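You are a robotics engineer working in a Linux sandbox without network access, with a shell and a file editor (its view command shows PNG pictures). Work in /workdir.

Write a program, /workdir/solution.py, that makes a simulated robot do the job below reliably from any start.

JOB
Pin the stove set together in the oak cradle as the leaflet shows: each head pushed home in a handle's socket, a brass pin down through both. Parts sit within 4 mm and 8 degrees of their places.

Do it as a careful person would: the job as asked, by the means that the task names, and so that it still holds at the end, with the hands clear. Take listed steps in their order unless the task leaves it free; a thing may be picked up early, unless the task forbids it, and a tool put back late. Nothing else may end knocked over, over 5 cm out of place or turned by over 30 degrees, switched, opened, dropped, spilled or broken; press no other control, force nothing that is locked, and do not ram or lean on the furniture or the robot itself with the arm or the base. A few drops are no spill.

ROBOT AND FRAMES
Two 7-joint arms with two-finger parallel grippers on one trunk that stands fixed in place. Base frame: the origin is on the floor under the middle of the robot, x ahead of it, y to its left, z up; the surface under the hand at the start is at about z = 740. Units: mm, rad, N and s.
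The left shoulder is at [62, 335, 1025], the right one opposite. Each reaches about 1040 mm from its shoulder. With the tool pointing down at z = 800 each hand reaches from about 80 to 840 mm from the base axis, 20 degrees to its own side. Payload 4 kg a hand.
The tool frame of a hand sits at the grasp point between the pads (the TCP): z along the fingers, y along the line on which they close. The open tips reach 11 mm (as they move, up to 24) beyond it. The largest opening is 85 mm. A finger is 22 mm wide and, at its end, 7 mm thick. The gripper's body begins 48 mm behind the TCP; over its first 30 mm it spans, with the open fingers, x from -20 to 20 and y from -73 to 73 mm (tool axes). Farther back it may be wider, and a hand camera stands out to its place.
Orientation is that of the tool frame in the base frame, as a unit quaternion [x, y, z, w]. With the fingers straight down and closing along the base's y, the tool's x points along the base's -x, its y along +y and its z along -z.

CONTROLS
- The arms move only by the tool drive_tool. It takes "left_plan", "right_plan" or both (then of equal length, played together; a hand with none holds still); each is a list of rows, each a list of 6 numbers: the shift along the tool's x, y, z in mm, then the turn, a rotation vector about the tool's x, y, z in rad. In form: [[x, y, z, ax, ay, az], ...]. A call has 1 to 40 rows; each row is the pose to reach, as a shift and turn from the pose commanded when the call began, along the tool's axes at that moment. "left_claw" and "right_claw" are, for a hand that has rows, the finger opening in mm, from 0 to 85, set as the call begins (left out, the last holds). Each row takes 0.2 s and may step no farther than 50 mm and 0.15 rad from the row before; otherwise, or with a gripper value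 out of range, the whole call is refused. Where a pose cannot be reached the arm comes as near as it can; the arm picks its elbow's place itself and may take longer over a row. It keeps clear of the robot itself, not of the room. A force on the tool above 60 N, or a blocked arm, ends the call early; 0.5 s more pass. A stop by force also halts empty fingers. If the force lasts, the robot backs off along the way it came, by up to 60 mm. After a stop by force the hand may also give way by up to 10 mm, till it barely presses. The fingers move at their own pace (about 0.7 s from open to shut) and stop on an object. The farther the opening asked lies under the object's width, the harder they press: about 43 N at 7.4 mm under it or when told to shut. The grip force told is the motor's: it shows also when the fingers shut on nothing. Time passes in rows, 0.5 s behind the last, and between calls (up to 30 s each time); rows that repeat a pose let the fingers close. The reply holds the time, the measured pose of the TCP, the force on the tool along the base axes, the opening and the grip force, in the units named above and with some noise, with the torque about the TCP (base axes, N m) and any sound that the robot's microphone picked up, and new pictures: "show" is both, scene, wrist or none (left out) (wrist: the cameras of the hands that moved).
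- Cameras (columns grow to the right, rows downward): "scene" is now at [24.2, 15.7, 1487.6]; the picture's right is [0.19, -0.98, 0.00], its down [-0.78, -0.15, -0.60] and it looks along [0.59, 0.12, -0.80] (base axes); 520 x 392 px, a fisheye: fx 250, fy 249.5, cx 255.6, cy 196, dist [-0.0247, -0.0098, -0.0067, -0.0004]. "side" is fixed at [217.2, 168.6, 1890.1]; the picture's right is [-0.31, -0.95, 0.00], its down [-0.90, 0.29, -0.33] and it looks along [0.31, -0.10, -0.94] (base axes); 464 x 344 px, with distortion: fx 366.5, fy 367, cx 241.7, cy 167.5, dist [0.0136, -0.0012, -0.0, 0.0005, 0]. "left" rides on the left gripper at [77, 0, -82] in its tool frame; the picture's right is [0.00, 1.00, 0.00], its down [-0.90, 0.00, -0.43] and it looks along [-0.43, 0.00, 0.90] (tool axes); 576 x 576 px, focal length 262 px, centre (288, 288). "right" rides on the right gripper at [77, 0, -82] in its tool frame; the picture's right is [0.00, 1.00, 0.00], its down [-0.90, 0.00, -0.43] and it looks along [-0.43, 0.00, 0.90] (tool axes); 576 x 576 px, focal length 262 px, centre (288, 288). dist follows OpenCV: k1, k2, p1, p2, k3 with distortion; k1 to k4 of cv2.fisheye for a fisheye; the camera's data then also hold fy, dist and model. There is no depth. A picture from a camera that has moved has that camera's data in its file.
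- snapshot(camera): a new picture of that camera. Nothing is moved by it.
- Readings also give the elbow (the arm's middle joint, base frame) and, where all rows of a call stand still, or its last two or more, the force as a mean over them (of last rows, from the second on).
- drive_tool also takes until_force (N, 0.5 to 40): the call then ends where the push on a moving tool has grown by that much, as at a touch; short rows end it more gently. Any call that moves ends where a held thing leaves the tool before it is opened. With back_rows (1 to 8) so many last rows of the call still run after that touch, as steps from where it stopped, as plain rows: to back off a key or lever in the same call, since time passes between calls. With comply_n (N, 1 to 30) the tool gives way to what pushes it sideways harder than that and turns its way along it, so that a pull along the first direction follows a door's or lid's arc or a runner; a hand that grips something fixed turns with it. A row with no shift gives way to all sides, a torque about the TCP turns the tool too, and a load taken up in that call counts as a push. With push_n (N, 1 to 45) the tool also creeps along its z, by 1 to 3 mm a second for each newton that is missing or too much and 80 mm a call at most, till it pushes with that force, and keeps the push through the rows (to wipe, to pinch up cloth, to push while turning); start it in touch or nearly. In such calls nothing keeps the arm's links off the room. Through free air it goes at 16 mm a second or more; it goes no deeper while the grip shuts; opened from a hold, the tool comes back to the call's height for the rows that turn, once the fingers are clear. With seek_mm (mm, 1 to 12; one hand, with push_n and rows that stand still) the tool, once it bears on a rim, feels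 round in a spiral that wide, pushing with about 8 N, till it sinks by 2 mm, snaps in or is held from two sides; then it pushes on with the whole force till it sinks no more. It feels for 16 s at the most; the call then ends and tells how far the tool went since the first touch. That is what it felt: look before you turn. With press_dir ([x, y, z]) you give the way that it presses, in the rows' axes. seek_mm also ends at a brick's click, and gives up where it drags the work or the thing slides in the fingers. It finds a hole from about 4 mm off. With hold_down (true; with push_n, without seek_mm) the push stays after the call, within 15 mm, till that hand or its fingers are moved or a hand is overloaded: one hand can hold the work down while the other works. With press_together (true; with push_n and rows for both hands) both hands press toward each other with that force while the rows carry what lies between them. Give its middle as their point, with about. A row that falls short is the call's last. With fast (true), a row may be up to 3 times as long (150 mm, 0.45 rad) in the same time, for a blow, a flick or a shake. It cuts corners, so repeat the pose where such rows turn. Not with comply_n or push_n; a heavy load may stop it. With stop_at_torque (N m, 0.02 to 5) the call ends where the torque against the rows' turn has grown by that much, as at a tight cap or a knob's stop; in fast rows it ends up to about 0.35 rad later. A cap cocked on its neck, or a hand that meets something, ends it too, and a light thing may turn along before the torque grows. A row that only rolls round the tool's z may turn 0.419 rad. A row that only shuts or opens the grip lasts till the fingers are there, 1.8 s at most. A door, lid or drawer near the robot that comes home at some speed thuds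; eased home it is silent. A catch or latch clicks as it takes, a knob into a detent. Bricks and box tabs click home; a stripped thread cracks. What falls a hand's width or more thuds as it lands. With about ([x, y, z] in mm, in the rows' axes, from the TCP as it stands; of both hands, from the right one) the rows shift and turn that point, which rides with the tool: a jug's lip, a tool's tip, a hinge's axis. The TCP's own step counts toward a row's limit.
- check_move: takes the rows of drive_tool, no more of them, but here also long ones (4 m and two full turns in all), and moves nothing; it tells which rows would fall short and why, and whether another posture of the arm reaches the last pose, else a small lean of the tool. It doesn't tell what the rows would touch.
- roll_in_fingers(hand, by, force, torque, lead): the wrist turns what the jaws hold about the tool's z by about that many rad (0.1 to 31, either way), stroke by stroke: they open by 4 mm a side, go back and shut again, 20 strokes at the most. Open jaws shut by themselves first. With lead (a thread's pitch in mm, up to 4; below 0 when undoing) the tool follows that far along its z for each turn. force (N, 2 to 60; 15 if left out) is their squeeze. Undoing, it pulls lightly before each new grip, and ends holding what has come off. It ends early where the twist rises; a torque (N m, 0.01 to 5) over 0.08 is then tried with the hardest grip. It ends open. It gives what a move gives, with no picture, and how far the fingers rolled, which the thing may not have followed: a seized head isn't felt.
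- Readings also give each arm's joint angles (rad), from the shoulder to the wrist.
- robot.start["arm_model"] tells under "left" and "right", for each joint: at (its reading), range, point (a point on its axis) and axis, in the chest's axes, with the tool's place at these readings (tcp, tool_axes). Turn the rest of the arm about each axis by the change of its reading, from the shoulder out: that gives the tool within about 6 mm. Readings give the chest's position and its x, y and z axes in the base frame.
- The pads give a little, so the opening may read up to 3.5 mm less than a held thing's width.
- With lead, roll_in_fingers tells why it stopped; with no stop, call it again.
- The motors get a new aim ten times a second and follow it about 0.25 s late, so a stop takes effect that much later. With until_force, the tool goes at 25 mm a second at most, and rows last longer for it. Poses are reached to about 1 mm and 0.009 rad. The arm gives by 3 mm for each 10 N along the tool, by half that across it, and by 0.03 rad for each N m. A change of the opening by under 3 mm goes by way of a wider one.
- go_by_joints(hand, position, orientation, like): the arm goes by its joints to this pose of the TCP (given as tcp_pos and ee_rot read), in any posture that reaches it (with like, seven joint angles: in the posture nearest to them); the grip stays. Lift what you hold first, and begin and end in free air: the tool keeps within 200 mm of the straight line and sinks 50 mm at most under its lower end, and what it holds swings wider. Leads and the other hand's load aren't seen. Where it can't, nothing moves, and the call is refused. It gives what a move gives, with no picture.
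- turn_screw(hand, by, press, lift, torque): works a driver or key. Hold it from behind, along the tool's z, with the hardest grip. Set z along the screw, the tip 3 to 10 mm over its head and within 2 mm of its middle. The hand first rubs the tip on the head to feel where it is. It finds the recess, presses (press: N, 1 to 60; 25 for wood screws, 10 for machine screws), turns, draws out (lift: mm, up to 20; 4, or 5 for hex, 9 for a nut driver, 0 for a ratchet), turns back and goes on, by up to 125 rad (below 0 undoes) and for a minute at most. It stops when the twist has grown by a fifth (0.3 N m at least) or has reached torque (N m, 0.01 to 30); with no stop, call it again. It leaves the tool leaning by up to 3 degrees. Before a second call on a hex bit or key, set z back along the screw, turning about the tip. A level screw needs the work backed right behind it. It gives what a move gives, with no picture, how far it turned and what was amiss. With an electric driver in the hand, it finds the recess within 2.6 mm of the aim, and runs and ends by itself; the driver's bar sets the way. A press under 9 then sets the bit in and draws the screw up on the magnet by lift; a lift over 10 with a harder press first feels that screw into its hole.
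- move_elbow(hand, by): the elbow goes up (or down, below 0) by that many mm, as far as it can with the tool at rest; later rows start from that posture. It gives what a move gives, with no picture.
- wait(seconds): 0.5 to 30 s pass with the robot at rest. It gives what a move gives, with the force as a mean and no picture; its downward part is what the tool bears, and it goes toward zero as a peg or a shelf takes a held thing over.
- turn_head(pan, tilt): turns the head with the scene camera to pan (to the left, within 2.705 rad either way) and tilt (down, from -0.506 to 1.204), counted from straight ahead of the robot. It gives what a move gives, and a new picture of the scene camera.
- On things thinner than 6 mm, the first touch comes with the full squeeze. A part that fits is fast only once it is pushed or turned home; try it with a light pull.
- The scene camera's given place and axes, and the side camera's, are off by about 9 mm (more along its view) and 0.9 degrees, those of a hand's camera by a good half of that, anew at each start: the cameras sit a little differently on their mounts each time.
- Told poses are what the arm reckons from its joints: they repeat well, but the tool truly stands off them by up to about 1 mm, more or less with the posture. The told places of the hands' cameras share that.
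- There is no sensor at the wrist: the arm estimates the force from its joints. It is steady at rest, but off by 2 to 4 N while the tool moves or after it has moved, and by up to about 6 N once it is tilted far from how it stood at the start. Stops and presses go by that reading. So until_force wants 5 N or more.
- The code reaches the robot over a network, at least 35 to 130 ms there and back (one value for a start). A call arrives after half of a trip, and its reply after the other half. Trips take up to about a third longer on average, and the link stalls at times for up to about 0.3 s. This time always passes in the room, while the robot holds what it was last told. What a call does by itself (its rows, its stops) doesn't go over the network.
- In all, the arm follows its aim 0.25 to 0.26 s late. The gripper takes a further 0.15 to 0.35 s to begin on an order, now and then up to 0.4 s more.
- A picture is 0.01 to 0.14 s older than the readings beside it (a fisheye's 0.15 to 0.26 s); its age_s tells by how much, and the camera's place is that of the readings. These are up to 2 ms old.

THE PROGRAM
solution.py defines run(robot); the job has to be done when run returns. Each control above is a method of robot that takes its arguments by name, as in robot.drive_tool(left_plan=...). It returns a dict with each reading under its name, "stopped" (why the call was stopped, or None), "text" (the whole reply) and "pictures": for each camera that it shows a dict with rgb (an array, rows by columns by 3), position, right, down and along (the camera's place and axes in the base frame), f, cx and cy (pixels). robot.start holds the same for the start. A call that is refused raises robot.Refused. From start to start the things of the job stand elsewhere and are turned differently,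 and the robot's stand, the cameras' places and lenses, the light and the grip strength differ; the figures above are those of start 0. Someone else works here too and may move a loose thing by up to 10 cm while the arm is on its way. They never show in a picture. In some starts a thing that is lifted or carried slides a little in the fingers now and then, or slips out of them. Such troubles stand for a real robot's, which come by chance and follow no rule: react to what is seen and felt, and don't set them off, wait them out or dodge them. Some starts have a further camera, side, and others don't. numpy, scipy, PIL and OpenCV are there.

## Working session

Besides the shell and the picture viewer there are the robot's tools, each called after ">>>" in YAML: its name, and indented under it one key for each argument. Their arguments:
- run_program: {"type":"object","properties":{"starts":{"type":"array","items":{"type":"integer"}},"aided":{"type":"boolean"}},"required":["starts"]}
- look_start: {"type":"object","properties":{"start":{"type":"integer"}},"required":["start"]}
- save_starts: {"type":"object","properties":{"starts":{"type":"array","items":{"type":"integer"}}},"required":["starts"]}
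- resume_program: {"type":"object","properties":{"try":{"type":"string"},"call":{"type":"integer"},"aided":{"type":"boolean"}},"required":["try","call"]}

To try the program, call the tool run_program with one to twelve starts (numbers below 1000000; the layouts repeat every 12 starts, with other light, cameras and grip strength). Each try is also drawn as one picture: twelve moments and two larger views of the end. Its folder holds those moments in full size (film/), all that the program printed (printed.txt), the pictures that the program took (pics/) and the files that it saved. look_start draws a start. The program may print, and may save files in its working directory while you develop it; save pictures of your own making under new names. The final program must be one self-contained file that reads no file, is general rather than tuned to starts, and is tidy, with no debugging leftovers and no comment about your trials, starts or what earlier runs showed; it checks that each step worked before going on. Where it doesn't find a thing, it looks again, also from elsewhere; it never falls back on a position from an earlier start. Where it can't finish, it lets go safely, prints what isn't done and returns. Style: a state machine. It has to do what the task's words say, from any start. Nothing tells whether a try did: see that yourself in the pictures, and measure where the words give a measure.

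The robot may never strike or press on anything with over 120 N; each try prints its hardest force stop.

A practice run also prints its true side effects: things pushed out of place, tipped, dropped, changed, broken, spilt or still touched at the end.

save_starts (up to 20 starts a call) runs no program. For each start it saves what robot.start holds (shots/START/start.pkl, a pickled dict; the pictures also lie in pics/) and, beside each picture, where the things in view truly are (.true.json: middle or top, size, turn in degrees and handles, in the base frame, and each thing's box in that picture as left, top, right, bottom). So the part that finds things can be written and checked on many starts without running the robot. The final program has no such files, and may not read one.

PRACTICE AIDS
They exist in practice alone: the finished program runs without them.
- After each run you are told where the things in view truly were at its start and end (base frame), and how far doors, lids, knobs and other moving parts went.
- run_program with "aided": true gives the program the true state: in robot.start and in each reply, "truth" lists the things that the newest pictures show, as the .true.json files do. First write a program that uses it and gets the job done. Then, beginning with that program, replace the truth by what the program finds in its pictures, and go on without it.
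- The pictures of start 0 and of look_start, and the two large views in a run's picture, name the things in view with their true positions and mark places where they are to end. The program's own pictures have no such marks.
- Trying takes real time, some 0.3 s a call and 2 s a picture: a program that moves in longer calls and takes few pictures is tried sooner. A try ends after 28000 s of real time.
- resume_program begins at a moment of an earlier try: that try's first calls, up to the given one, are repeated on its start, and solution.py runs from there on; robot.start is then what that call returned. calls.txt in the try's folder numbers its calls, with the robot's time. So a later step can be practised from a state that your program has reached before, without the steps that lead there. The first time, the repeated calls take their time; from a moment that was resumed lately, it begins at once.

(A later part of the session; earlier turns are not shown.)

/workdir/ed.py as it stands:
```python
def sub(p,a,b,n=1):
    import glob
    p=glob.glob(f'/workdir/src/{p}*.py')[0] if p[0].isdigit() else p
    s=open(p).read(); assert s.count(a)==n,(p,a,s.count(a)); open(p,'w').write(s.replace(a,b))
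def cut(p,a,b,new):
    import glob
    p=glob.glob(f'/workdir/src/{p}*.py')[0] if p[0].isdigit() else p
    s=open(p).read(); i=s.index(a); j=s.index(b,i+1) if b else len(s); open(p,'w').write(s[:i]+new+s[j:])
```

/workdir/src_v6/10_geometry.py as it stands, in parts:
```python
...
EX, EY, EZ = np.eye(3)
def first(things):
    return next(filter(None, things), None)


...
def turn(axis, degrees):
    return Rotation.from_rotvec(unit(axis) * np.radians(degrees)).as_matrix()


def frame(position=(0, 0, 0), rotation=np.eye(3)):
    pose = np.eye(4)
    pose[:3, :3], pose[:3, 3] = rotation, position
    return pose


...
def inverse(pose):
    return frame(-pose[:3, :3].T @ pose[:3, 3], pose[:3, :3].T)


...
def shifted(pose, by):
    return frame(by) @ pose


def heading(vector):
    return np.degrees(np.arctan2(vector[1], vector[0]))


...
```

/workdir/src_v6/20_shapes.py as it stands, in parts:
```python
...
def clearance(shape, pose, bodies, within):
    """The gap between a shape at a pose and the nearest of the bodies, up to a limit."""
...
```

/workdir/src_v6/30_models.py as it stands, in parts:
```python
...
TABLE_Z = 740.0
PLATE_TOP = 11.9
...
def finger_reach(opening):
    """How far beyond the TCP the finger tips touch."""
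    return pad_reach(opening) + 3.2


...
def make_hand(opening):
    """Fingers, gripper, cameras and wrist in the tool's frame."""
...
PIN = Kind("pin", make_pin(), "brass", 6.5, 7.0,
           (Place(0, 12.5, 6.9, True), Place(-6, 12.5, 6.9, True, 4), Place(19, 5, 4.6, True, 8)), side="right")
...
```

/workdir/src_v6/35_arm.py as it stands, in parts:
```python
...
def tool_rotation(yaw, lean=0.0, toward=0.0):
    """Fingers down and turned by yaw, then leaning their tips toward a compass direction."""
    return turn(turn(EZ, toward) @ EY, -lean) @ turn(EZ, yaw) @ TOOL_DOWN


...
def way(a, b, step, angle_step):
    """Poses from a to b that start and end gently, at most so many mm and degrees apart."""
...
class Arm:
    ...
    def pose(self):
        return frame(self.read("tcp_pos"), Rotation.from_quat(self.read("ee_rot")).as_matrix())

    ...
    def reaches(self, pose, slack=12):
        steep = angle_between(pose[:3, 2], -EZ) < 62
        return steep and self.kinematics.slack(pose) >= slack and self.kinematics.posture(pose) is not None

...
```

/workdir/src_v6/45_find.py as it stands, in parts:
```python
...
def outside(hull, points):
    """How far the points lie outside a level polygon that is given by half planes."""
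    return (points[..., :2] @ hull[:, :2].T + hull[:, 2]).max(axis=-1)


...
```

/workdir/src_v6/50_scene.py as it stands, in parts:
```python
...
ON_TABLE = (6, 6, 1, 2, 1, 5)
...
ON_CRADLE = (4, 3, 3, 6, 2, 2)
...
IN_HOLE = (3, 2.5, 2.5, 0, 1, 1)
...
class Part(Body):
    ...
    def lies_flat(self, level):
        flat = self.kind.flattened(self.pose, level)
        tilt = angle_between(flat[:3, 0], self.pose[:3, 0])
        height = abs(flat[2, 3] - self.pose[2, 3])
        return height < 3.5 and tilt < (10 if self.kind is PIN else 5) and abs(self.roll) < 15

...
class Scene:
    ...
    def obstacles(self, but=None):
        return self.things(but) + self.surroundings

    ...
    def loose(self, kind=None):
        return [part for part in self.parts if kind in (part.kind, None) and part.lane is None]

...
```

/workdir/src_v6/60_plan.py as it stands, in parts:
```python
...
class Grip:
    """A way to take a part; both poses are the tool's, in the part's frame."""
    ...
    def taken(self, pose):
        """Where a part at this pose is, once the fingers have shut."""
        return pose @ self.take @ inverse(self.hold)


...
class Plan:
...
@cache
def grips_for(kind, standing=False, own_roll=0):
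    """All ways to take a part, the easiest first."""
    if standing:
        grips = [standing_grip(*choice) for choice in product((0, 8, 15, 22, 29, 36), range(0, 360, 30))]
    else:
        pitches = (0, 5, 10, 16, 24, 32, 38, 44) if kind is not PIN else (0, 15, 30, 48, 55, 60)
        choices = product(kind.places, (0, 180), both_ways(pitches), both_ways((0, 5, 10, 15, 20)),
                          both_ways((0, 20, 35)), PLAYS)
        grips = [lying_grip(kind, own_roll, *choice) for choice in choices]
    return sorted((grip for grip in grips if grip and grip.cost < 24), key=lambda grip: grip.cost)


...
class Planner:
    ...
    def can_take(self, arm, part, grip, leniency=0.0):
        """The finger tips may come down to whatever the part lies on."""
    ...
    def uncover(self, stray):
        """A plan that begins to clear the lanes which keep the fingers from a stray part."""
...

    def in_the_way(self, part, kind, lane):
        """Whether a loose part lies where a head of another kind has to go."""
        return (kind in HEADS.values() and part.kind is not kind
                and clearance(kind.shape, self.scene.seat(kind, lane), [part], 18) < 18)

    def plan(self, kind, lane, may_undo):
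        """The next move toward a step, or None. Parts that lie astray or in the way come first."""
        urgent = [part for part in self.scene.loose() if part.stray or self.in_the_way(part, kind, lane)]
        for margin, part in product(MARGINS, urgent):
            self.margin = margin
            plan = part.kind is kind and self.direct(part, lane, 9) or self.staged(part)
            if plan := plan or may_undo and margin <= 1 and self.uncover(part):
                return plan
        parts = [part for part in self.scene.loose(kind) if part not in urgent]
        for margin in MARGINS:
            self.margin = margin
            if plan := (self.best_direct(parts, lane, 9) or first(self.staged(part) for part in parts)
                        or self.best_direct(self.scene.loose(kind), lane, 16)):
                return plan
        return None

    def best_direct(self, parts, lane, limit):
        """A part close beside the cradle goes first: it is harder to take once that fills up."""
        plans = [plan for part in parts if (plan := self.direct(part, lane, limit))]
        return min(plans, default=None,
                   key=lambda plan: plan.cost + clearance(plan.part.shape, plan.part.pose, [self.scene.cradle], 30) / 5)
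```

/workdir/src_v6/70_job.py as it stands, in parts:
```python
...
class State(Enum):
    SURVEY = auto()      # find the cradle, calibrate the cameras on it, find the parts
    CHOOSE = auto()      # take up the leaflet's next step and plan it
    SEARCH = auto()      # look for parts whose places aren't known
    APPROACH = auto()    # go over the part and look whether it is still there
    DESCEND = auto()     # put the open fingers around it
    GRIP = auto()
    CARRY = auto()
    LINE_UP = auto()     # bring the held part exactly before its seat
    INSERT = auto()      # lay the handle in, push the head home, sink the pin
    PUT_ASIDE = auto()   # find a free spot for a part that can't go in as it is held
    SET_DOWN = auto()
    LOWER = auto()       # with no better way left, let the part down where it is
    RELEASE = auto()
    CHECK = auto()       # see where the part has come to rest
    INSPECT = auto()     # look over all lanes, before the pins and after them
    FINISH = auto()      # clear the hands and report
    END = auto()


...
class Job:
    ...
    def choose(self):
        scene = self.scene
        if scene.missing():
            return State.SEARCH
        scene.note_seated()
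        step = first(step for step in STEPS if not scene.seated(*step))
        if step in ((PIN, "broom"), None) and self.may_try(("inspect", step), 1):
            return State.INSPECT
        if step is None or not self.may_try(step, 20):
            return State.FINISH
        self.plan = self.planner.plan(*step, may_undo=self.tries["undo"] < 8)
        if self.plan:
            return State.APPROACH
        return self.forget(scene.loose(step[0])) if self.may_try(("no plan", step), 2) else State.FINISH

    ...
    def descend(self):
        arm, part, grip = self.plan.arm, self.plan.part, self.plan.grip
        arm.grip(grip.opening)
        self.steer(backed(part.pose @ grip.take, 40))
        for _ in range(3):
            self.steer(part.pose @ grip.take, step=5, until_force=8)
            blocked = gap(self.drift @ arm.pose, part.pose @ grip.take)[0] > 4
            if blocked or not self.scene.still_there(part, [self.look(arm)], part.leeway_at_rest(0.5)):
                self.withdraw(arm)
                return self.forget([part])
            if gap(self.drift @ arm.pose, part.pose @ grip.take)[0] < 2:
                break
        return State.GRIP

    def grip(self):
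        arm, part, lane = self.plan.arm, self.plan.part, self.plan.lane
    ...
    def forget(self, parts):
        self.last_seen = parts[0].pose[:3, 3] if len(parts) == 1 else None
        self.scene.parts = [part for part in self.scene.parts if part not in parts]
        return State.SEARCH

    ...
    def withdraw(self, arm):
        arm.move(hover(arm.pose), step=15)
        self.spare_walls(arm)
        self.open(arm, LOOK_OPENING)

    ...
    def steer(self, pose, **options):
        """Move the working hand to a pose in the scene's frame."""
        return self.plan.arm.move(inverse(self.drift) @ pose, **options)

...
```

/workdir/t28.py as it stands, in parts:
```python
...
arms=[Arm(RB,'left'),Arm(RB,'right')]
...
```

```bash
cd /workdir && cat src/30_models.py
```

```text
# ---------------------------------------------------------------- the things
# A part's frame sits in its pin hole, x toward the end that is joined, z up.
# The cradle's frame sits on the table under the middle lane's pin, y toward the heads.

TABLE_Z = 740.0
PLATE_TOP = 11.9
LANE_X = {"broom": 104.4, "shovel": 0.0, "poker": -83.1}
AXIS_HEIGHT = 46.0
MOUTH_X = 20.4
RING_X = -190.0
PLUG_END = 18.2
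PIN_POINT = 45.4
BLOCK_HOLES = (-44.2, 0.0, 44.2)
PIN_HEIGHT = {"block": 49.7, "socket": 67.6}
UPRIGHT = frame(rotation=turn(EY, -90))
POINT_DOWN = turn(EY, 90)


def make_plate(spacing):
    return Shape(spacing).box((-113, 147), (-219, 146), (0, PLATE_TOP))


def make_cradle():
    s = make_plate(4.0)
    rests = {"broom": (34, 33.7), "shovel": (29.9, 33.8), "poker": (15.8, 40.0)}
    for lane, x in LANE_X.items():
        s.box((x - 20.8, x + 20.8), (-211.5, -176.7), (11.9, 41.8))
        s.rod([(41.8, 11.4), (49.4, 11.4), (56.6, 7.1)], frame((x, -189.7, 0)) @ UPRIGHT, sides=16)
        for ys in ((-18.9, -7.1), (7.1, 18.9)):
            s.box((x - 16.8, x + 16.8), ys, (11.9, 30.5), ends=(False, False))
            post = ((16.8, 11.9), (25.4, 11.9), (25.4, 51.7), (20.6, 51.7), (16.8, 46.5))
            for side in (1, -1):
                s.loft([[(x + side * a, y, z) for a, z in post] for y in ys])
        half, top = rests[lane]
        rest = ((95.2, 11.9), (139.2, 11.9), (139.2, top - 3.7), (131.6, top), (95.2, top))
        s.loft([[(a, y, z) for y, z in rest] for a in (x - half, x + half)])
    for x in (-40.8, 52.1):
        for y in (-149.3, 61.0):
            s.mark(circle((x, y, 12.9), 4.8), EZ)
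    return s


def make_handle():
    s = Shape().rod([(MOUTH_X, 15.6), (-18.3, 15.6), (-28.2, 13.6), (-43, 7.2)], ends=(True, False))
    for xs in ((-107, -43), (-176, -157)):
        s.box(xs, (-5.8, 5.8), (-5.8, 5.8), ends=(False, False))
    s.rod([(-157, 7.8), (-107, 7.8)], sides=12, ends=(False, False))
    s.tube(circle((RING_X, 0, 0), 16.5, 16)[1:], [4.0] * 15, ends=(False, False))
    s.mark(circle((0, 0, MOUTH_X), 13.4, 16)[:, [2, 0, 1]], EX)
    cross_holes(s, 0, circle((0, 0, 0), 2.9), 15.6)
    return s


def make_plug():
    s = Shape().rod([(PLUG_END, 9.4), (15.4, 12), (-21.3, 12), (-28.8, 7.3)])
    cross_holes(s, 0, circle((0, 0, 0), 3.1), 12)
    return s


def make_poker():
    s = make_plug()
    s.loft([[(x, -w, -w), (x, w, -w), (x, w, w), (x, -w, w)]
            for x, w in ((-28.8, 5.5), (-141.6, 5.5), (-170, 1.8))], ends=(False, True))
    hook = [(-133.5, 5, 0), (-133.5, 15.4, 0), (-128.7, 24.5, 0), (-121.2, 30, 0), (-109.6, 32.2, 0)]
    return s.tube(hook, [3.5, 3.6, 3.2, 2.8, 1.3], ends=(False, True))


def make_shovel():
    s = make_plug().box((-67.1, -28.8), (-6.5, 6.5), (-6.5, 6.5), ends=(False, False))
    return s.loft([[(x, -w, -11.7), (x, w, -11.7), (x, w, z), (x, -w, z)]
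                   for x, w, z in ((-67.1, 33.4, 9.7), (-129, 38.8, 2.6), (-166.7, 42.1, -10.5))])


def make_broom():
    s = Shape().rod([(17.2, 11.2), (14.9, 12), (-35, 12), (-50, 14.4, 12), (-67, 20.1, 12),
                     (-86, 26.8, 11), (-125, 37.8, 10.4), (-173, 49, 9.8)])
    rim = 3.1 * np.array([(1, 1, 0), (1, 0, 0), (1, -1, 0), (0, -1, 0),
                          (-1, -1, 0), (-1, 0, 0), (-1, 1, 0), (0, 1, 0)])
    cross_holes(s, 0, rim, 12)
    band = circle((0, 0, 0), 12.3, 16)[:, [2, 0, 1]]
    for x in (13.8, 9.4, -11.2, -15.6, -27.2, -31.6):
        s.mark(band + x * EX, unit(band))
    return s


def make_pin():
    """The pin's frame sits in the middle of its head, x toward the point."""
    return Shape(2.0).rod([(-7.5, 4.6), (-4.4, 6.5), (5.4, 6.5), (6.3, 5.5), (6.35, 2.5),
                           (39.3, 2.5), (PIN_POINT, 0.9)], sides=16)


def make_block():
    return Shape().box((-62, 62), (-13.5, 13.5), (0, 30))


def make_leaflet():
    """The leaflet on its stand; its frame sits in the middle of its foot."""
    return Shape(8.0).loft([[(0, y, 0), (193, y, 0), (134, y, 265)] for y in (-210, 210)])


def make_walls():
    """The walls behind the table and to its right, about their corner."""
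    return Shape(50.0).box((0, 100), (-100, 1400), (0, 700)).box((-850, 0), (-100, 0), (0, 700))


def pad_reach(opening):
    """How far the pads' ends stand beyond the TCP."""
    return np.interp(opening, [0, 12, 24, 40, 60, 85], [21.0, 20.8, 20.2, 18.4, 15.0, 8.7])


def finger_reach(opening):
    """How far beyond the TCP the finger tips touch."""
    return pad_reach(opening) + 3.2


def make_pads(opening):
    s, tip = Shape(2.0, maskable=False), pad_reach(opening)
    for side in (1, -1):
        s.box((-11, 11), sorted((side * opening / 2, side * (opening / 2 + 6.5))), (tip - 37.5, tip))
    return s


@cache
def make_hand(opening):
    """Fingers, gripper, cameras and wrist in the tool's frame."""
    s, tip, inner = Shape(5.0), finger_reach(opening), opening / 2
    for side in (1, -1):
        finger = ((inner, tip), (inner + 7, tip), (inner + 15, tip - 12), (inner + 15, tip - 40), (inner, tip - 40))
        s.loft([[(x, side * y, z) for y, z in finger] for x in (-11, 11)])
    s.loft([[(-20, -y, z), (20, -y, z), (20, y, z), (-20, y, z)]
            for y, z in ((inner + 26, tip - 40), (73, -48), (73, -78))])
    s.rod([(-330, 50), (-130, 61), (-76, 61)], UPRIGHT, sides=16)
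    return s.box((60, 97), (-17, 17), (-104, -64)).box((30, 88), (-50, 50), (-180, -130))


@dataclass(frozen=True)
class Place:
    """A place on a part for the fingers."""
    x: float
    width: float
    depth: float              # how far under the part's axis they reach
    rounded: bool = False     # a square shank rolls to suit the fingers, a round one does not
    cost: float = 0.0


@dataclass(eq=False)
class Kind:
    """What is known about one sort of thing."""
    name: str
    shape: Shape
    material: str
    height: float             # of its frame when it lies on the table
    pitch: float = 0.0        # degrees that its x then points downward
    places: tuple = ()
    camera_side: float = 180  # 180 puts the hand's camera toward its x, 0 away from it
    side: str = "left"        # the arm that usually takes it

    def lying(self, x, y, yaw, level=TABLE_Z):
        return frame((x, y, level + self.height), turn(EZ, yaw) @ turn(EY, self.pitch))

    def flattened(self, pose, level=TABLE_Z):
        return self.lying(pose[0, 3], pose[1, 3], heading(pose[:3, 0]), level)

    @property
    def lead(self):
        """The point that has to find its way in: a handle's ring, a head's plug, a pin's point."""
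        return frame(({HANDLE: RING_X, PIN: PIN_POINT}.get(self, PLUG_END), 0, 0))

    def restrict(self, leeway):
        """The leeway for a fit, less the turn of a pin about itself, which doesn't show."""
        return leeway[:3] + (0,) + leeway[4:] if self is PIN else leeway


CRADLE = Kind("cradle", make_cradle(), "oak", 0.0)
BLOCK = Kind("pin block", make_block(), "oak", 0.0)
PLUG = Place(-3, 24, 8, True, 6)
HANDLE = Kind("handle", make_handle(), "iron", 17.0, -3.4,
              (Place(-80, 11.6, 8.5), Place(-92, 11.6, 8.5, cost=1), Place(-64, 11.6, 8.5, cost=2),
               Place(-125, 15, 7, True, 6), Place(-5, 31, 9, True, 8)), camera_side=0, side="right")
BROOM = Kind("broom head", make_broom(), "straw", 12.3, 0.0,
             (Place(-33, 26, 10.8, True), Place(-37, 26, 10.8, True, 1), Place(-24, 26, 10.8, True, 2), PLUG))
SHOVEL = Kind("shovel head", make_shovel(), "iron", 12.2, 0.0, (Place(-48, 13, 9), PLUG))
POKER = Kind("poker head", make_poker(), "iron", 13.3, -3.4,
             (Place(-42, 11, 6.5), Place(-62, 11, 6.5, cost=1), Place(-85, 11, 5.5, cost=5), PLUG))
PIN = Kind("pin", make_pin(), "brass", 6.5, 7.0,
           (Place(0, 12.5, 6.9, True), Place(-6, 12.5, 6.9, True, 4), Place(19, 5, 4.6, True, 8)), side="right")
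HEADS = {"broom": BROOM, "shovel": SHOVEL, "poker": POKER}

# The leaflet's steps: what goes into which lane of the cradle.
STEPS = ([(HANDLE, lane) for lane in LANE_X] + [(HEADS[lane], lane) for lane in LANE_X]
         + [(PIN, lane) for lane in LANE_X])
```

View /workdir/runs/030_start92/pics/342_right.png

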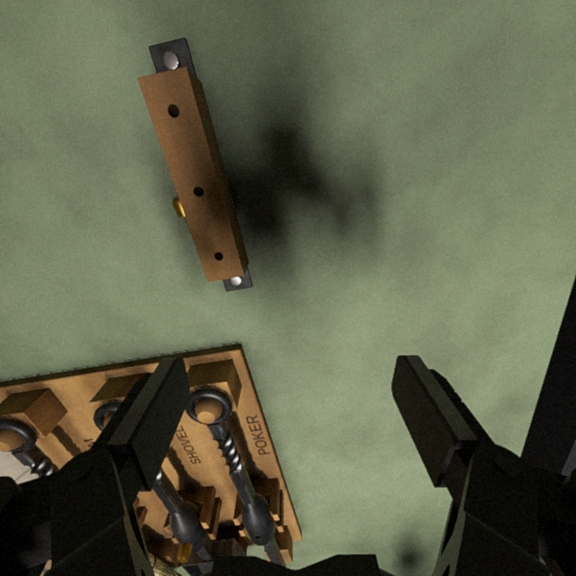

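```bash
cd /workdir && cat src/50_scene.py; cat src/35_arm.py | sed -n '75,175p'
```

```text
# ---------------------------------------------------------------- the scene

# Leeways for model fits: mm along a thing's x, y and z, then degrees about them.
ON_TABLE = (6, 6, 1, 2, 1, 5)
ANYWHERE = (10, 10, 10, 20, 10, 8)
IN_FINGERS = (4, 1.5, 3, 2, 5, 1.5)
SLID_IN_FINGERS = (10, 1.5, 6, 6, 14, 1.5)
ON_CRADLE = (4, 3, 3, 6, 2, 2)
IN_SADDLES = (1.5, 1.2, 0.5, 1, 0.3, 0.5)
IN_SOCKET = (3, 1, 0.7, 5, 0.7, 1.5)
IN_HOLE = (3, 2.5, 2.5, 0, 1, 1)
SEATED = {HANDLE: IN_SADDLES, PIN: IN_HOLE, **dict.fromkeys(HEADS.values(), IN_SOCKET)}


class Part(Body):
    """A handle, head or pin."""

    def __init__(self, kind, pose):
        super().__init__(kind.shape, pose)
        self.kind = kind
        self.lane = None       # the lane in which it has been seen to sit

    @property
    def standing(self):
        return self.pose[2, 0] < -0.8

    @property
    def roll(self):
        """By how many degrees it lies turned about its x."""
        return 0 if self.kind is PIN else np.degrees(np.arctan2(self.pose[2, 1], self.pose[2, 2]))

    def lies_flat(self, level):
        flat = self.kind.flattened(self.pose, level)
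        tilt = angle_between(flat[:3, 0], self.pose[:3, 0])
        height = abs(flat[2, 3] - self.pose[2, 3])
        return height < 3.5 and tilt < (10 if self.kind is PIN else 5) and abs(self.roll) < 15

    @property
    def stray(self):
        """Whether it lies neither on the table nor in the block."""
        return not (self.lies_flat(TABLE_Z) or self.standing and self.pose[2, 3] < TABLE_Z + 55)

    def leeway_at_rest(self, share=1.0):
        flat = self.lies_flat(TABLE_Z) or self.lies_flat(TABLE_Z + PLATE_TOP)
        leeway = IN_HOLE if self.standing else ON_TABLE if flat else ON_CRADLE
        return self.kind.restrict(tuple(share * value for value in leeway))


def find_cradle(views):
    score, x, y, yaw = TopView(views, "oak", TABLE_Z + 12, 3).best_match(CRADLE, range(-40, 41, 2))
    return Body(CRADLE.shape, CRADLE.lying(x, y, yaw), (15, 15, 0.3, 0.02, 0.02, 4)) if score > 0.55 else None


def calibrate(cradle, views):
    """Correct the cradle's pose and the cameras' mounts: by its plate's outline, then by all its edges."""
    arms = list(dict.fromkeys(view.arm for view in views))
    plate = copy(cradle)
    plate.shape = make_plate(8.0)
    fit([(plate, stencil(view, "oak", holes=9)) for view in views], (30, 20, 12, 8, 5), arms)
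    cradle.pose = plate.pose
    for view in views:
        view.free = view.beside_fingers()
    sightings = [(cradle, view) for view in views]
    fit(sightings, (8, 6, 4, 3), arms)
    pads = [(Body(make_pads(view.opening), view.tool), view) for view in views]
    fit(sightings + pads, (6, 4, 3, 2, 1.5), arms)


class Scene:
    """Where everything is believed to be."""

    def __init__(self, cradle, views):
        self.cradle = cradle
        top = TopView(views, "table", TABLE_Z, 4).outline()
        self.table = ConvexHull(top).equations
        corner = apply(inverse(cradle.pose), np.c_[top, np.full(len(top), TABLE_Z)])
        self.walls = Body(make_walls(), cradle.pose @ frame((corner[:, 0].max() + 5, corner[:, 1].min() - 5, 0)))
        leaflet = Body(make_leaflet(), cradle.pose @ frame((185, -15, 0)), (30, 30, 0.5, 0.1, 0.1, 5))
        fit([(leaflet, stencil(view, "iron", [cradle], 9)) for view in views], (40, 30, 20, 12, 8, 4), covers=[cradle])
        self.surroundings = [leaflet, self.walls]
        self.block = None
        self.parts = []

    def things(self, but=None):
        return [body for body in [self.cradle, self.block] + self.parts if body not in (None, but)]

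    def obstacles(self, but=None):
        return self.things(but) + self.surroundings

    def seat(self, kind, lane):
        """The pose in which a part belongs. Heads and pins follow the handle that lies in the lane."""
        if kind is HANDLE:
            return self.cradle.pose @ frame((LANE_X[lane], 0, AXIS_HEIGHT), turn(EZ, 90))
        handle = self.seated(HANDLE, lane)
        socket = handle.pose if handle else self.seat(HANDLE, lane)
        if kind is PIN:
            return socket @ frame((0, 0, PIN_HEIGHT["socket"] - AXIS_HEIGHT), turn(EZ, -90) @ POINT_DOWN)
        return socket @ frame(rotation=turn(EZ, 180))

    def seated(self, kind, lane):
        return next((part for part in self.parts if part.kind is kind and part.lane == lane), None)

    def in_lane(self, lane):
        return [part for kind in (HANDLE, HEADS[lane], PIN) if (part := self.seated(kind, lane))]

    def note_seated(self):
        """Mark the loose parts that sit where they belong, after all that belong there before them."""
        for lane in LANE_X:
            for kind in (HANDLE, HEADS[lane], PIN):
                part = self.seated(kind, lane) or first(part for part in self.loose(kind) if self.sits(part, lane))
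                if part is None:
                    break
                if part.lane is None:
                    part.lane = lane
                    print(f"the {kind.name} sits in the {lane} lane")

    def offset(self, part, lane):
        """How far the part is from its seat: along its x (below 0: not yet there), across, and in degrees."""
        seat = self.seat(part.kind, lane)
        x, y, z = apply(inverse(seat), part.pose[:3, 3])
        angle = angle_between(seat[:3, 0], part.pose[:3, 0]) if part.kind is PIN else gap(seat, part.pose)[1]
        return x, np.hypot(y, z), angle

    def sits(self, part, lane):
        along, across, angle = self.offset(part, lane)
        short, beyond = (3, 3.5) if part.kind is HANDLE else (2.2, 5.5)      # heads and pins can't go in too far
        return -short < along < beyond and across < 3.5 and angle < 6

    def loose(self, kind=None):
        return [part for part in self.parts if kind in (part.kind, None) and part.lane is None]

    def missing(self):
        """The kinds of the parts whose places aren't known, those with the plainest outline first."""
        lacking = Counter(kind for kind, _ in STEPS) - Counter(part.kind for part in self.parts)
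        return [kind for kind in (BROOM, SHOVEL, HANDLE, POKER, PIN) for _ in range(lacking[kind])]

    def free_holes(self):
        """The poses in which a pin can stand in the block."""
        holes = [self.block.pose @ frame((x, 0, PIN_HEIGHT["block"]), POINT_DOWN) for x in BLOCK_HOLES if self.block]
        return [hole for hole in holes if all(gap(hole, pin.pose)[0] > 10 for pin in self.loose(PIN))]

    def register(self, view):
        """Correct the view's pose, so that it shows the cradle where that is believed to be."""
        seen = Body(CRADLE.shape, self.cradle.pose, (3, 3, 2, 0.3, 0.3, 0.4))
        fit([(seen, view)], covers=self.parts)
        if seen.support > 0.38 and seen.seen > 100:      # flat light hides many of its edges
            view.tool = self.cradle.pose @ inverse(seen.pose) @ view.tool

    def update(self, part, views, leeway):
        """Move the part to where the pictures show it; tells whether they do."""
        covers = self.things(but=part)
        seen = locate(part, views, part.kind.restrict(leeway), covers)
        doubtful = part.kind is PIN and seen.support <= 0.78
        shown = seen.shown and (not doubtful or has_colour(seen, views, PIN.material, covers))
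        if shown:
            part.pose = seen.pose
        return shown

    def update_held(self, part, view):
        """Like update, for a part that may have slid in the fingers. A pin may also have swung round in them."""
        if part.kind is not PIN:
            return self.update(part, [view], IN_FINGERS) or self.update(part, [view], SLID_IN_FINGERS)
        fits = []
        for swing, leeway in [(0, IN_FINGERS)] + [(swing, SLID_IN_FINGERS) for swing in both_ways((0, 18, 36, 54))]:
            guess = Body(PIN.shape, part.pose @ frame(rotation=turn(EY, swing)))
            fits.append(locate(guess, [view], PIN.restrict(leeway), self.things(but=part)))
            if fits[-1].shown and fits[-1].support > 0.82:
                break
        best = max(fits, key=lambda seen: seen.shown * seen.support)
        shown = best.shown and best.support > 0.74
        if shown:
            part.pose = best.pose
        return shown

    def still_there(self, part, views, leeway):
        """Like update, but a part that the pictures can't show counts as there."""
        edges = sum(len(part.outline(view, self.things(but=part))[0]) for view in views)
        return edges < 30 or self.update(part, views, leeway)

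    def review(self, views):
        """Look whether the parts in the lanes still sit; one that doesn't is forgotten, with all that follow it."""
        for lane in LANE_X:
            parts = self.in_lane(lane)
            while parts and self.still_there(parts[0], views, SEATED[parts[0].kind]) and self.sits(parts[0], lane):
                parts.pop(0)
            for part in parts:
                print(f"the {part.kind.name} in the {lane} lane has to be looked for again")
                self.parts.remove(part)

    def search(self, views, area=WORK_AREA):
        """Look whether the known parts are still in their places, then for the block and all missing parts."""
        for part in list(self.parts):
            seen = locate(part, views, part.leeway_at_rest(0.5), self.things(but=part))
            if seen.seen > 100 and not seen.shown:
                self.parts.remove(part)
        if self.block is None:
            found = self.match(BLOCK, views, area, 0, ON_TABLE)
            self.block = found if found.shown else None
        for kind in self.missing():
            if found := self.find(kind, views, area):
                self.parts.append(Part(kind, found.pose))

    def find(self, kind, views, area):
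        """The likeliest fit of a part that isn't known yet, or None. A slim part may lie on its side."""
        fits = []
        for found in self.guesses(kind, views, area):
            if self.is_real(kind, found, views):
                fits.append(found)
                if found.support > 0.75:
                    break
        best = max(fits, default=None, key=lambda found: found.evidence)
        for roll in {POKER: (90, -90), HANDLE: (90,)}.get(kind, ()) if best else ():
            on_side = Body(kind.shape, best.pose @ frame(rotation=turn(EX, roll)))
            found = locate(on_side, views, ON_CRADLE, self.things())
            if self.is_real(kind, found, views):
                fits.append(found)
        return max(fits, default=None, key=lambda found: found.evidence)

    def is_real(self, kind, found, views):
        """Whether a fit has the edges and the colour of its kind, and isn't sunk into the table or the cradle."""
        return (found.shown and found.seen > 40 and has_colour(found, views, kind.material, self.things())
                and lowest(kind.shape, found.pose) > TABLE_Z - 8
                and clearance(kind.shape, found.pose, [self.cradle], 1) > -4)

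    def guesses(self, kind, views, area):
        """Fits of one kind of part: in the block, on the table, in a seat, then anywhere on the cradle."""
        for hole in self.free_holes() if kind is PIN else ():
            yield locate(Body(PIN.shape, hole), views, IN_HOLE, self.things())
        yield self.match(kind, views, area, 0, ON_TABLE)
        if kind is PIN:
            poses = triangulate_pin(views, [part for part in self.parts if part.kind in (PIN, BROOM)])
            fits = [locate(Body(PIN.shape, pose), views, PIN.restrict(ANYWHERE), self.things()) for pose in poses]
            yield from sorted(fits, key=lambda found: -found.support)
        for lane in LANE_X:
            taken = any(gap(part.pose, self.seat(kind, lane))[0] < 10 for part in self.parts if part.kind is kind)
            if (kind, lane) in STEPS and not taken:
                yield locate(Body(kind.shape, self.seat(kind, lane)), views, SEATED[kind], self.things())
        for level, leeway in ((PLATE_TOP, ON_TABLE), (PLATE_TOP, ANYWHERE), (34, ANYWHERE)):
            yield self.match(kind, views, area, level, leeway)

    def match(self, kind, views, area, level, leeway):
        """The best fit of a thing that lies about so many mm above the table."""
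        known = self.surroundings[:1] + [body for body in self.things() if body.shape is not CRADLE.shape or not level]
        cell = 1.5 if kind is PIN else 2.5
        height = BLOCK.shape.bounds[1][2] if kind is BLOCK else kind.height
        top = TopView(views, kind.material, TABLE_Z + level + height, cell, area, known)
        top.clip(self.table)
        score, x, y, yaw = top.best_match(kind, range(0, 360, 10 if kind is PIN else 4))
        body = Body(kind.shape, kind.lying(x, y, yaw, TABLE_Z + level))
        if score < 0.25:
            return body
        leeway = kind.restrict(leeway)
        if level:
            stencils = [stencil(view, kind.material, known) for view in views]
            body = locate(body, stencils, leeway, self.things(), (16, 12, 8, 5))
        return locate(body, views, leeway, self.things())


    """A pose on the way from a to b: a straight line, a turn about the vertical and a tilt."""
    change = b[:3, :3] @ a[:3, :3].T
    quat = Rotation.from_matrix(change).as_quat()
    yaw = wrap(np.degrees(2 * np.arctan2(quat[2], quat[3])))
    tilt = Rotation.from_matrix(turn(EZ, -yaw) @ change).as_rotvec()
    rotation = turn(EZ, (yaw + extra_turn) * share) @ Rotation.from_rotvec(tilt * share).as_matrix()
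    return frame(a[:3, 3] + share * (b[:3, 3] - a[:3, 3]), rotation @ a[:3, :3])


def way(a, b, step, angle_step):
    """Poses from a to b that start and end gently, at most so many mm and degrees apart."""
    piece = gap(a, between(a, b, 0.05))
    needed = 20 * max(piece[0] / step, piece[1] / angle_step)
    count = int(np.ceil(needed)) + (2 if needed > 2 else 0) or 1
    steps = np.minimum(np.minimum(np.arange(count), np.arange(count)[::-1]) + 1.0, 3)
    if needed <= 2:
        steps[:] = 1
    return [between(a, b, share) for share in np.cumsum(steps) / steps.sum()]


def backed(pose, distance):
    """A tool's pose, drawn back along its fingers."""
    return pose @ frame((0, 0, -distance))


class Arm:
    """One arm with its hand and camera: moves in the base frame and keeps the latest readings."""

    def __init__(self, robot, side):
        self.robot, self.side = robot, side
        self.reading = robot.start
        self.aim = self.pose       # the commanded pose; it lies ahead of the measured one while the hand pushes
        self.kinematics = Kinematics(robot.start["arm_model"][side], robot.start["chest position"])
        self.mount = CAMERA_IN_TOOL.copy()
        self.table_colour = None
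        self.home = frame(self.kinematics.shoulder + (320, 30, -25), tool_rotation(180))

    def read(self, name):
        return np.array(self.reading[f"{self.side}_{name}"], float)

    @property
    def pose(self):
        return frame(self.read("tcp_pos"), Rotation.from_quat(self.read("ee_rot")).as_matrix())

    @property
    def opening(self):
        return float(self.read("grip_width"))

    def reaches(self, pose, slack=12):
        steep = angle_between(pose[:3, 2], -EZ) < 62
        return steep and self.kinematics.slack(pose) >= slack and self.kinematics.posture(pose) is not None

    def look(self):
        return View(self.robot.snapshot(camera=self.side)["pictures"][self.side], self, self.opening)

    def follow(self, poses, **options):
        """Run through the poses; tells whether the hand got to their end."""
        while poses:
            turned = np.cumsum([gap(a, b)[1] for a, b in zip([self.aim] + poses, poses[:40])])
            count = int(np.sum(turned < 170))
            batch, poses = poses[:count], poses[count:]
            rows = [untwist(inverse(self.aim) @ pose).round(5).tolist() for pose in batch]
            try:
                self.reading = self.robot.drive_tool(**{f"{self.side}_plan": rows}, **options)
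            except self.robot.Refused:
                return False
            distance, angle = gap(self.pose, batch[-1])
            cut_short = self.reading["stopped"] or "out of reach" in self.reading["text"]
            self.aim = self.pose if cut_short or max(distance, angle) < 2.5 else batch[-1]
            if self.reading["stopped"] or distance > 10 or angle > 4:
                return False
        return True

    def move(self, pose, step=35.0, **options):
        return self.follow(way(self.aim, pose, step, 7.0) + [pose], **options)

    def grip(self, opening):
        self.follow(way(self.aim, self.pose, 35, 7.0) + [self.pose] * 2, **{f"{self.side}_claw": float(opening)})

    def raise_elbow(self):
        with suppress(self.robot.Refused):
            self.reading = self.robot.move_elbow(hand=self.side, by=200)
            self.aim = self.pose

    def winds_alike(self, a, b):
        """Whether the postures for two poses that are near each other have the wrist wound the same way."""
        postures = self.kinematics.posture(a), self.kinematics.posture(b)
        return all(joints is not None for joints in postures) and abs(np.subtract(*postures)[[4, 6]].sum()) < np.pi

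    def swing(self, pose):
        """Go by the joints; tells whether the hand got there."""
        try:
            self.reading = self.robot.go_by_joints(
                hand=self.side, position=pose[:3, 3].tolist(), like=self.kinematics.posture(pose).tolist(),
                orientation=Rotation.from_matrix(pose[:3, :3]).as_quat().tolist())
        except self.robot.Refused:
            return False
        self.aim = self.pose
        return not self.reading["stopped"]
```

```bash
cd /workdir && cat dev_tail.py | head -120; ls *.py | tr '\n' ' '; cat build.sh; grep -n "^def \|^class " src/10*.py src/20*.py | cut -c1-140; grep -n -A14 "^def clearance" src/20*.py
```

```text
# ---- development logging
import pickle as _pk, time as _time, traceback as _tb
_LOG=open('dev.txt','w'); _print=print
def print(*a): _print(*a,file=_LOG,flush=True)
class Logged:
    def __init__(s,r):
        s._r=r; s.start=r.start; s.log=[]; s.n=0; s.hook=None
    def __getattr__(s,k):
        f=getattr(s._r,k)
        if k=='Refused' or not callable(f): return f
        def call(**a):
            if s.hook: s.hook(k,a)
            s.n+=1
            try: r=f(**a)
            except s._r.Refused as e: print('   REFUSED',s.n,k,str(e)[:200]); raise
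            s.log.append((s.n,k,a,r))
            if r.get('stopped') and 'until_force' not in a or 'left the tool' in str(r.get('stopped')): print('   STOP',s.n,k,r['stopped'][:160])
            tail=[l for l in r.get('text','').split('\n') if 'sound' in l.lower() or 'heard' in l.lower()]
            if tail: print('   SOUND',s.n,tail[0][:120])
            return r
        return call
FITS=[]; SCENES={}; RB=None
def _show(T):
    e=Rotation.from_matrix(T[:3,:3]).as_euler('ZYX',degrees=True); return '%s%s'%(T[:3,3].round(1).tolist(),e.round(1).tolist())
def _six(T): x=untwist(T); return str(np.r_[x[:3],np.degrees(x[3:])].round(1).tolist()).replace(' ','')
_vi=View.__init__
def _vinit(s,*a): _vi(s,*a); s.n=RB.n
View.__init__=_vinit
_KN={k.shape:k.name for k in (CRADLE,BLOCK,HANDLE,BROOM,SHOVEL,POKER,PIN)}
_loc=locate
def locate(body,views,leeway,*a,**k):
    b=_loc(body,views,leeway,*a,**k)
    FITS.append((_KN[b.shape],b.pose,body.pose,float(b.support),b.seen,[(v.n,v.tool,v.arm.mount) for v in views]))
    print('     fit#%d %s v%d %.2f/%d %s'%(len(FITS)-1,_KN[b.shape][:3],views[0].n,b.support,b.seen,_six(inverse(body.pose)@b.pose))+(' x%d'%len(views) if len(views)>1 else ''))
    return b
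def _wrap(name):
    f=getattr(Job,name)
    def g(s):
        if name in('choose','search') and s.scene: c=s.scene; SCENES[RB.n]=(c.cradle.pose,c.block and c.block.pose,[b.pose for b in c.surroundings],c.table,[(p.kind.name,p.pose,p.lane) for p in c.parts],{k:(a.mount,a.table_colour) for k,a in s.arms.items()})
        t=_time.process_time(); n=RB.n
        try: out=f(s)
        except Exception: print(_tb.format_exc()[-1500:]); raise
        p=s.plan; extra=''
        if name=='inspect': extra=' '.join(str(np.round(s.scene.offset(q,q.lane),1).tolist()).replace(' ','') for q in s.scene.parts if q.lane)
        if name=='survey' and s.scene: extra='%s %.2f %s parts %d'%(_show(s.scene.cradle.pose),s.scene.cradle.support,[_six(inverse(CAMERA_IN_TOOL)@a.mount) for a in s.arms.values()],len(s.scene.parts))
        if name in('choose','put_aside') and out in(State.APPROACH,State.CARRY):
            z=p.grip.hold[:3,2]; extra='%s %s->%s c%.1f w%.0f p%.0f r%.0f sw%.0f o%d at %s'%(p.arm.side[0],p.part.kind.name,p.lane or _show(p.goal),p.cost,p.grip.width,np.degrees(np.arcsin(z[0])),np.degrees(np.arctan2(z[1],-z[2])),gap(p.grip.take,p.grip.hold)[1],p.grip.opening,_show(p.part.pose))
        if name=='grip': extra='w%.1f'%p.arm.opening
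        if name in('line_up',) and s.hold is not None: extra='hold %s drift %s'%(_six(p.grip.hold@inverse(s.hold)),_six(inverse(p.goal)@s.drift@p.goal))
        if name in('insert','set_down') and s.hold is not None: extra='%s F%s'%(_six(inverse(p.goal)@s.held()),p.arm.read('ft_force').round().tolist())
        if name=='check' and p.lane and p.part in s.scene.parts: extra=str(np.round(s.scene.offset(p.part,p.lane),1).tolist())
        if name=='search': extra='missing %s'%[k.name for k in s.scene.missing()]
        if extra or out is State.SEARCH or out.value not in (State[name.upper()].value+1,State.CHOOSE.value): print('#%d-%d %s>%s %s cpu%.0f'%(n+1,RB.n,name,out.name,extra,_time.process_time()-t))
        return out
    setattr(Job,name,g)
for _s in State:
    if _s is not State.END: _wrap(_s.name.lower())
def run(robot):
    global RB
    RB=Logged(robot); job=Job(RB)
    if 'SABOTAGE' in globals(): RB.hook=lambda k,a: SABOTAGE(job,RB,k,a)
    try: job.run()
    except Exception: print(_tb.format_exc()[-2500:]); _print('CRASH',_tb.format_exc()[-200:])
    finally:
        print('calls',RB.n,'time',[r['time_s'] for *_,r in RB.log if 'time_s' in r][-1:]); _pk.dump(RB.log,open('log.pkl','wb')); _pk.dump(FITS,open('fits.pkl','wb')); _pk.dump((SCENES,{k:v for k,v in RB.start.items() if k!='pictures'}),open('scenes.pkl','wb'))
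        _print([l[:100] for l in open('dev.txt') if l.startswith(('The st','Not done'))],'calls',RB.n)
chk.py core.py dev_drop.py dev_opt.py dev_resume.py dev_tail.py dv.py e1.py e10.py e11.py e12.py e13.py e14.py e2.py e3.py e4.py e5.py e6.py e7.py e8.py e9.py ed.py exp_common.py geo.py lay.py lg.py lib0.py mkres.py mont.py ofit.py ov.py p1.py p2.py p3.py p4.py p5.py sm.py solution.py st.py t1.py t10.py t11.py t12.py t13.py t14.py t15.py t16.py t17.py t18.py t19.py t2.py t20.py t21.py t22.py t23.py t24.py t25.py t26.py t27.py t28.py t29.py t3.py t30.py t31.py t32.py t33.py t34.py t35.py t36.py t37.py t38.py t39.py t4.py t40.py t5.py t6.py t7.py t8.py t9.py #!/bin/bash
# build.sh [extra files]: concatenates src/*.py (+ extras) into solution.py
cd /workdir; cat src/*.py "$@" > solution.py; python3 -m py_compile solution.py
src/10_geometry.py:6:def first(things):
src/10_geometry.py:10:def both_ways(values):
src/10_geometry.py:14:def unit(v):
src/10_geometry.py:19:def turn(axis, degrees):
src/10_geometry.py:23:def frame(position=(0, 0, 0), rotation=np.eye(3)):
src/10_geometry.py:29:def twist(six):
src/10_geometry.py:34:def untwist(pose):
src/10_geometry.py:38:def inverse(pose):
src/10_geometry.py:42:def apply(pose, points):
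src/10_geometry.py:46:def shifted(pose, by):
src/10_geometry.py:50:def heading(vector):
src/10_geometry.py:54:def wrap(degrees):
src/10_geometry.py:58:def angle_between(a, b):
src/10_geometry.py:62:def gap(a, b):
src/20_shapes.py:3:class Shape:
src/20_shapes.py:120:def clearance(shape, pose, bodies, within):
src/20_shapes.py:130:def lowest(shape, pose):
src/20_shapes.py:134:def circle(centre, radius, count=12):
src/20_shapes.py:139:def cross_holes(shape, x, rim, radius):
120:def clearance(shape, pose, bodies, within):
121-    """The gap between a shape at a pose and the nearest of the bodies, up to a limit."""
122-    nearest = within
123-    for body in bodies:
124-        relative = inverse(pose) @ body.pose
125-        nearest = min(nearest, shape.distance(apply(relative, body.shape.points), within),
126-                      body.shape.distance(apply(inverse(relative), shape.points), within))
127-    return nearest
128-
129-
130-def lowest(shape, pose):
131-    return apply(pose, shape.points)[:, 2].min()
132-
133-
134-def circle(centre, radius, count=12):
```

```bash
cd /workdir && cp solution.py solution_v6_clean.py && cat dev_resume.py mkres.py | cut -c1-220; echo ----; cat dev_drop.py | cut -c1-200 | head -40; grep -n -A8 "^def tool_rotation" src/35*.py; sed -n 6,12p src/10*.py; cat src/00_head.py | cut -c1-130; ls shots | tr '\n' ' '
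```

```text
import base64 as _b
_S,_START=_pk.loads(_b.b64decode("gASVHxMAAAAAAAAojBZudW1weS5fY29yZS5tdWx0aWFycmF5lIwMX3JlY29uc3RydWN0lJOUjAVudW1weZSMB25kYXJyYXmUk5RLAIWUQwFilIeUUpQoSwFLBEsEhpRoA4wFZHR5cGWUk5SMAmY4lImIh5RSlChLA4wBPJROTk5K/////0r/////Sw
_li=Logged.__init__
def _linit(s,r): _li(s,r); s.start={**r.start,**_START}
Logged.__init__=_linit
def _survey(s):
    c=s.scene=Scene.__new__(Scene); c.cradle=Body(CRADLE.shape,_S[0]); c.block=Body(BLOCK.shape,_S[1]); c.surroundings=[Body(make_leaflet(),_S[2][0]),Body(make_walls(),_S[2][1])]; c.table=_S[3]; c.parts=[]
    for name,pose,lane in _S[4]: p=Part(next(k for k,_ in STEPS if k.name==name),pose); p.lane=lane; c.parts.append(p)
    for k,(m,t) in _S[5].items(): s.arms[k].mount=m; s.arms[k].table_colour=t
    s.planner=Planner(c,list(s.arms.values())); return State.CHOOSE
Job.survey=_survey
"""mkres.py RUN CALL: writes dev_resume.py, which restores the scene of that moment"""
import sys,pickle,base64
run,call=sys.argv[1],int(sys.argv[2]); S,start=pickle.load(open(f'runs/{run}/scenes.pkl','rb'))
blob=base64.b64encode(pickle.dumps((S[call],{k:start[k] for k in ('arm_model','chest position')}))).decode()
open('dev_resume.py','w').write(f'''
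import base64 as _b
_S,_START=_pk.loads(_b.b64decode("{blob}"))
_li=Logged.__init__
def _linit(s,r): _li(s,r); s.start={{**r.start,**_START}}
Logged.__init__=_linit
def _survey(s):
    c=s.scene=Scene.__new__(Scene); c.cradle=Body(CRADLE.shape,_S[0]); c.block=Body(BLOCK.shape,_S[1]); c.surroundings=[Body(make_leaflet(),_S[2][0]),Body(make_walls(),_S[2][1])]; c.walls=c.surroundings[1]; c.table=_S[3]
    for name,pose,lane in _S[4]: p=Part(next(k for k,_ in STEPS if k.name==name),pose); p.lane=lane; c.parts.append(p)
    for k,(m,t) in _S[5].items(): s.arms[k].mount=m; s.arms[k].table_colour=t
    s.planner=Planner(c,list(s.arms.values())); return State.CHOOSE
Job.survey=_survey
''')
----

# ---- development: let parts fall on purpose
import random as _rnd
DROP={'handle':0.4,'broom head':0.3,'shovel head':0.3,'poker head':0.3,'pin':0.4}; DROP_MAX=3; PER_STEP=1; DROP_RANGE=(-1,1); _dropped=[]
_carry=Job.carry; _follow=Arm.follow; _R=_rnd.Random()
def _c(s):
    step=(s.plan.part.kind.name,s.plan.lane)
    if s.plan.lane and _dropped.count(step)<PER_STEP and len(_dropped)<DROP_MAX and _R.random()<DROP.get(step[0],0):
        u=_R.uniform(*DROP_RANGE)      # below 0: in the lift
        def f(arm,poses,**o):
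            d=(poses[-1]-arm.pose)[:3,3]
            if not (u<0 and d[2]>25 or u>=0 and np.linalg.norm(d[:2])>70): return _follow(arm,poses,**o)
            Arm.follow=_follow; _dropped.append(step); k=max(1,int(len(poses)*(u%1)))
            if not _follow(arm,poses[:k]): return False
            print('DROP',step[0][:3],arm.pose[:3,3].round().tolist())
            _follow(arm,(poses[k:]+poses[-1:]*4)[:4],**{arm.side+'_claw':s.plan.grip.width+12.}); arm.grip(0); return False
        Arm.follow=f
    try: return _carry(s)
    finally: Arm.follow=_follow
Job.carry=_c
7:def tool_rotation(yaw, lean=0.0, toward=0.0):
8-    """Fingers down and turned by yaw, then leaning their tips toward a compass direction."""
9-    return turn(turn(EZ, toward) @ EY, -lean) @ turn(EZ, yaw) @ TOOL_DOWN
10-
11-
12-class Kinematics:
13-    """The arm as shoulder, elbow and wrist, with the elbow kept high."""
14-
15-    def __init__(self, model, chest):
def first(things):
    return next(filter(None, things), None)


def both_ways(values):
    return sorted({sign * value for value in values for sign in (1, -1)}, key=abs)

"""Pin the stove set together in its cradle: three handles, broom, shovel, poker, three pins.

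The hand cameras find the things by colour and outline, and place them exactly by fitting the
edges of their models. A state machine (Job) takes the leaflet's steps one by one.
"""
from collections import Counter
from contextlib import suppress
from copy import copy
from dataclasses import dataclass, replace
from enum import Enum, auto
from functools import cache, cached_property
from itertools import chain, combinations, islice, product

import cv2
import numpy as np
from scipy.spatial import ConvexHull
from scipy.spatial.transform import Rotation

0 1 10 11 2 3 4 5 6 7 8 9 
```

```bash
cd /workdir && cat > /tmp/edit1.py <<'EOF'
from ed import *
sub('60','''@cache
def grips_for(''','''def pushing_grip(side, aside):
    """The shut fingers behind the head of a lying pin, set off to one side, with the camera on that side too."""
    hand = frame((-24, side * aside, finger_reach(0) + 1.5 - PIN.height), tool_rotation(-90 * side))
    hand = frame(rotation=turn(EY, -PIN.pitch)) @ hand
    return Grip(aside, 0, 0, hand, hand)


@cache
def grips_for(''')
sub('60','''    def in_the_way(''','''    def frees(self, plan):
        """Whether a push has a clear way, and leaves the pin where it is easily taken."""
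        arm, pin, found = plan.arm, plan.part, plan.part.pose
        others, hand = self.scene.obstacles(but=pin), make_hand(0)
        passing = [shifted(pose, 3.5 * EZ) for pose in way(found, plan.goal, 8, 5)]
        if outside(self.scene.table, plan.goal[None, :3, 3]).max() > -60 or not all(
                arm.reaches(pose @ plan.grip.take) and clearance(hand, pose @ plan.grip.take, others, 1) > 0
                and clearance(pin.shape, pose, others, 1) > -1.5 for pose in passing):
            return False
        pin.pose = plan.goal
        easy = any(self.can_take(arm, pin, grip, leniency=-1.5) for grip in grips_for(PIN)[:20])
        pin.pose = found
        return easy

    def nudge(self, pin):
        """A plan that pushes a pin out from beside something that leaves the fingers no room."""
        if pin.kind is not PIN or not pin.level:
            return None
        starts = [(arm, side, grip) for arm in self.arms[::-1] for aside in (2, 4, 6, 7.5) for side in (1, -1)
                  if self.can_take(arm, pin, grip := pushing_grip(side, aside))]
        pushes = (Plan(arm, pin, grip, shifted(pin.pose, turn(EZ, heading(pin.pose[:3, 0]) + side * slant) @ EX * far))
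                  for far in (45, 60, 80, 110, 150) for slant in (25, 12, 0) for arm, side, grip in starts)
        return first(plan for plan in pushes if self.frees(plan))

    def in_the_way(''')
sub('60','''    def plan(self, kind, lane, may_undo):''','''    def plan(self, kind, lane, may_nudge, may_undo):''')
sub('60','''            if plan := plan or may_undo and margin <= 1 and self.uncover(part):
''','''            if plan := plan or margin <= 1 and (may_nudge and self.nudge(part) or may_undo and self.uncover(part)):
''')
sub('60','''                        or self.best_direct(self.scene.loose(kind), lane, 16)):
''','''                        or self.best_direct(self.scene.loose(kind), lane, 16)
                        or may_nudge and margin <= 1 and first(map(self.nudge, parts))):
''')
sub('50','''    @property
    def stray(self):''','''    @property
    def level(self):
        """The height of what it lies flat on, the table or the cradle's plate; or None."""
        return first(level for level in (TABLE_Z, TABLE_Z + PLATE_TOP) if self.lies_flat(level))

    @property
    def stray(self):''')
sub('50','''        flat = self.lies_flat(TABLE_Z) or self.lies_flat(TABLE_Z + PLATE_TOP)
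        leeway = IN_HOLE if self.standing else ON_TABLE if flat else ON_CRADLE
''','''        leeway = IN_HOLE if self.standing else ON_TABLE if self.level else ON_CRADLE
''')
sub('70','''    GRIP = auto()
''','''    NUDGE = auto()       # push a fallen pin to where it can be gripped
    GRIP = auto()
''')
sub('70','''self.planner.plan(*step, may_undo=''','''self.planner.plan(*step, may_nudge=self.tries["nudge"] < 6, may_undo=''')
sub('70','''        return State.GRIP

''','''        return State.GRIP if grip.width else State.NUDGE

    def nudge(self):
        arm, part, grip = self.plan.arm, self.plan.part, self.plan.grip
        self.tries["nudge"] += 1
        self.steer(self.plan.goal @ grip.take, step=4, until_force=10)
        part.pose = self.drift @ arm.pose @ inverse(grip.take)
        self.withdraw(arm)
        return self.forget([part])

''')
EOF
PYTHONPATH=. python3 /tmp/edit1.py && grep -n -A4 "^def outside" src/45*.py && grep -n "TOOL_DOWN =" src/*.py && sed -n 1,40p t28.py | cut -c1-200
```

```text
78:def outside(hull, points):
79-    """How far the points lie outside a level polygon that is given by half planes."""
80-    return (points[..., :2] @ hull[:, :2].T + hull[:, 2]).max(axis=-1)
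81-
82-
src/35_arm.py:3:TOOL_DOWN = np.diag([-1.0, 1.0, -1.0])
from t17 import *
arms=[Arm(RB,'left'),Arm(RB,'right')]
for s in range(12):
    sc=scene_for(s); P=Planner(sc,arms); out=[]; t=time.time()
    for kind,lane in STEPS:
        for k in range(3):
            p=P.plan(kind,lane,True)
            if not p: out.append('NONE'); break
            out.append('%s%s%.0f'%(p.arm.side[0],'' if p.lane else '*',p.cost))
            p.part.pose=sc.seat(kind,lane) if p.lane else p.goal; p.part.lane=p.lane
            if p.lane: break
        if not p or not p.lane: q=sc.loose(kind)[0]; q.pose=sc.seat(kind,lane); q.lane=lane
    print(s,' '.join(out),'%.0fs'%(time.time()-t))
```

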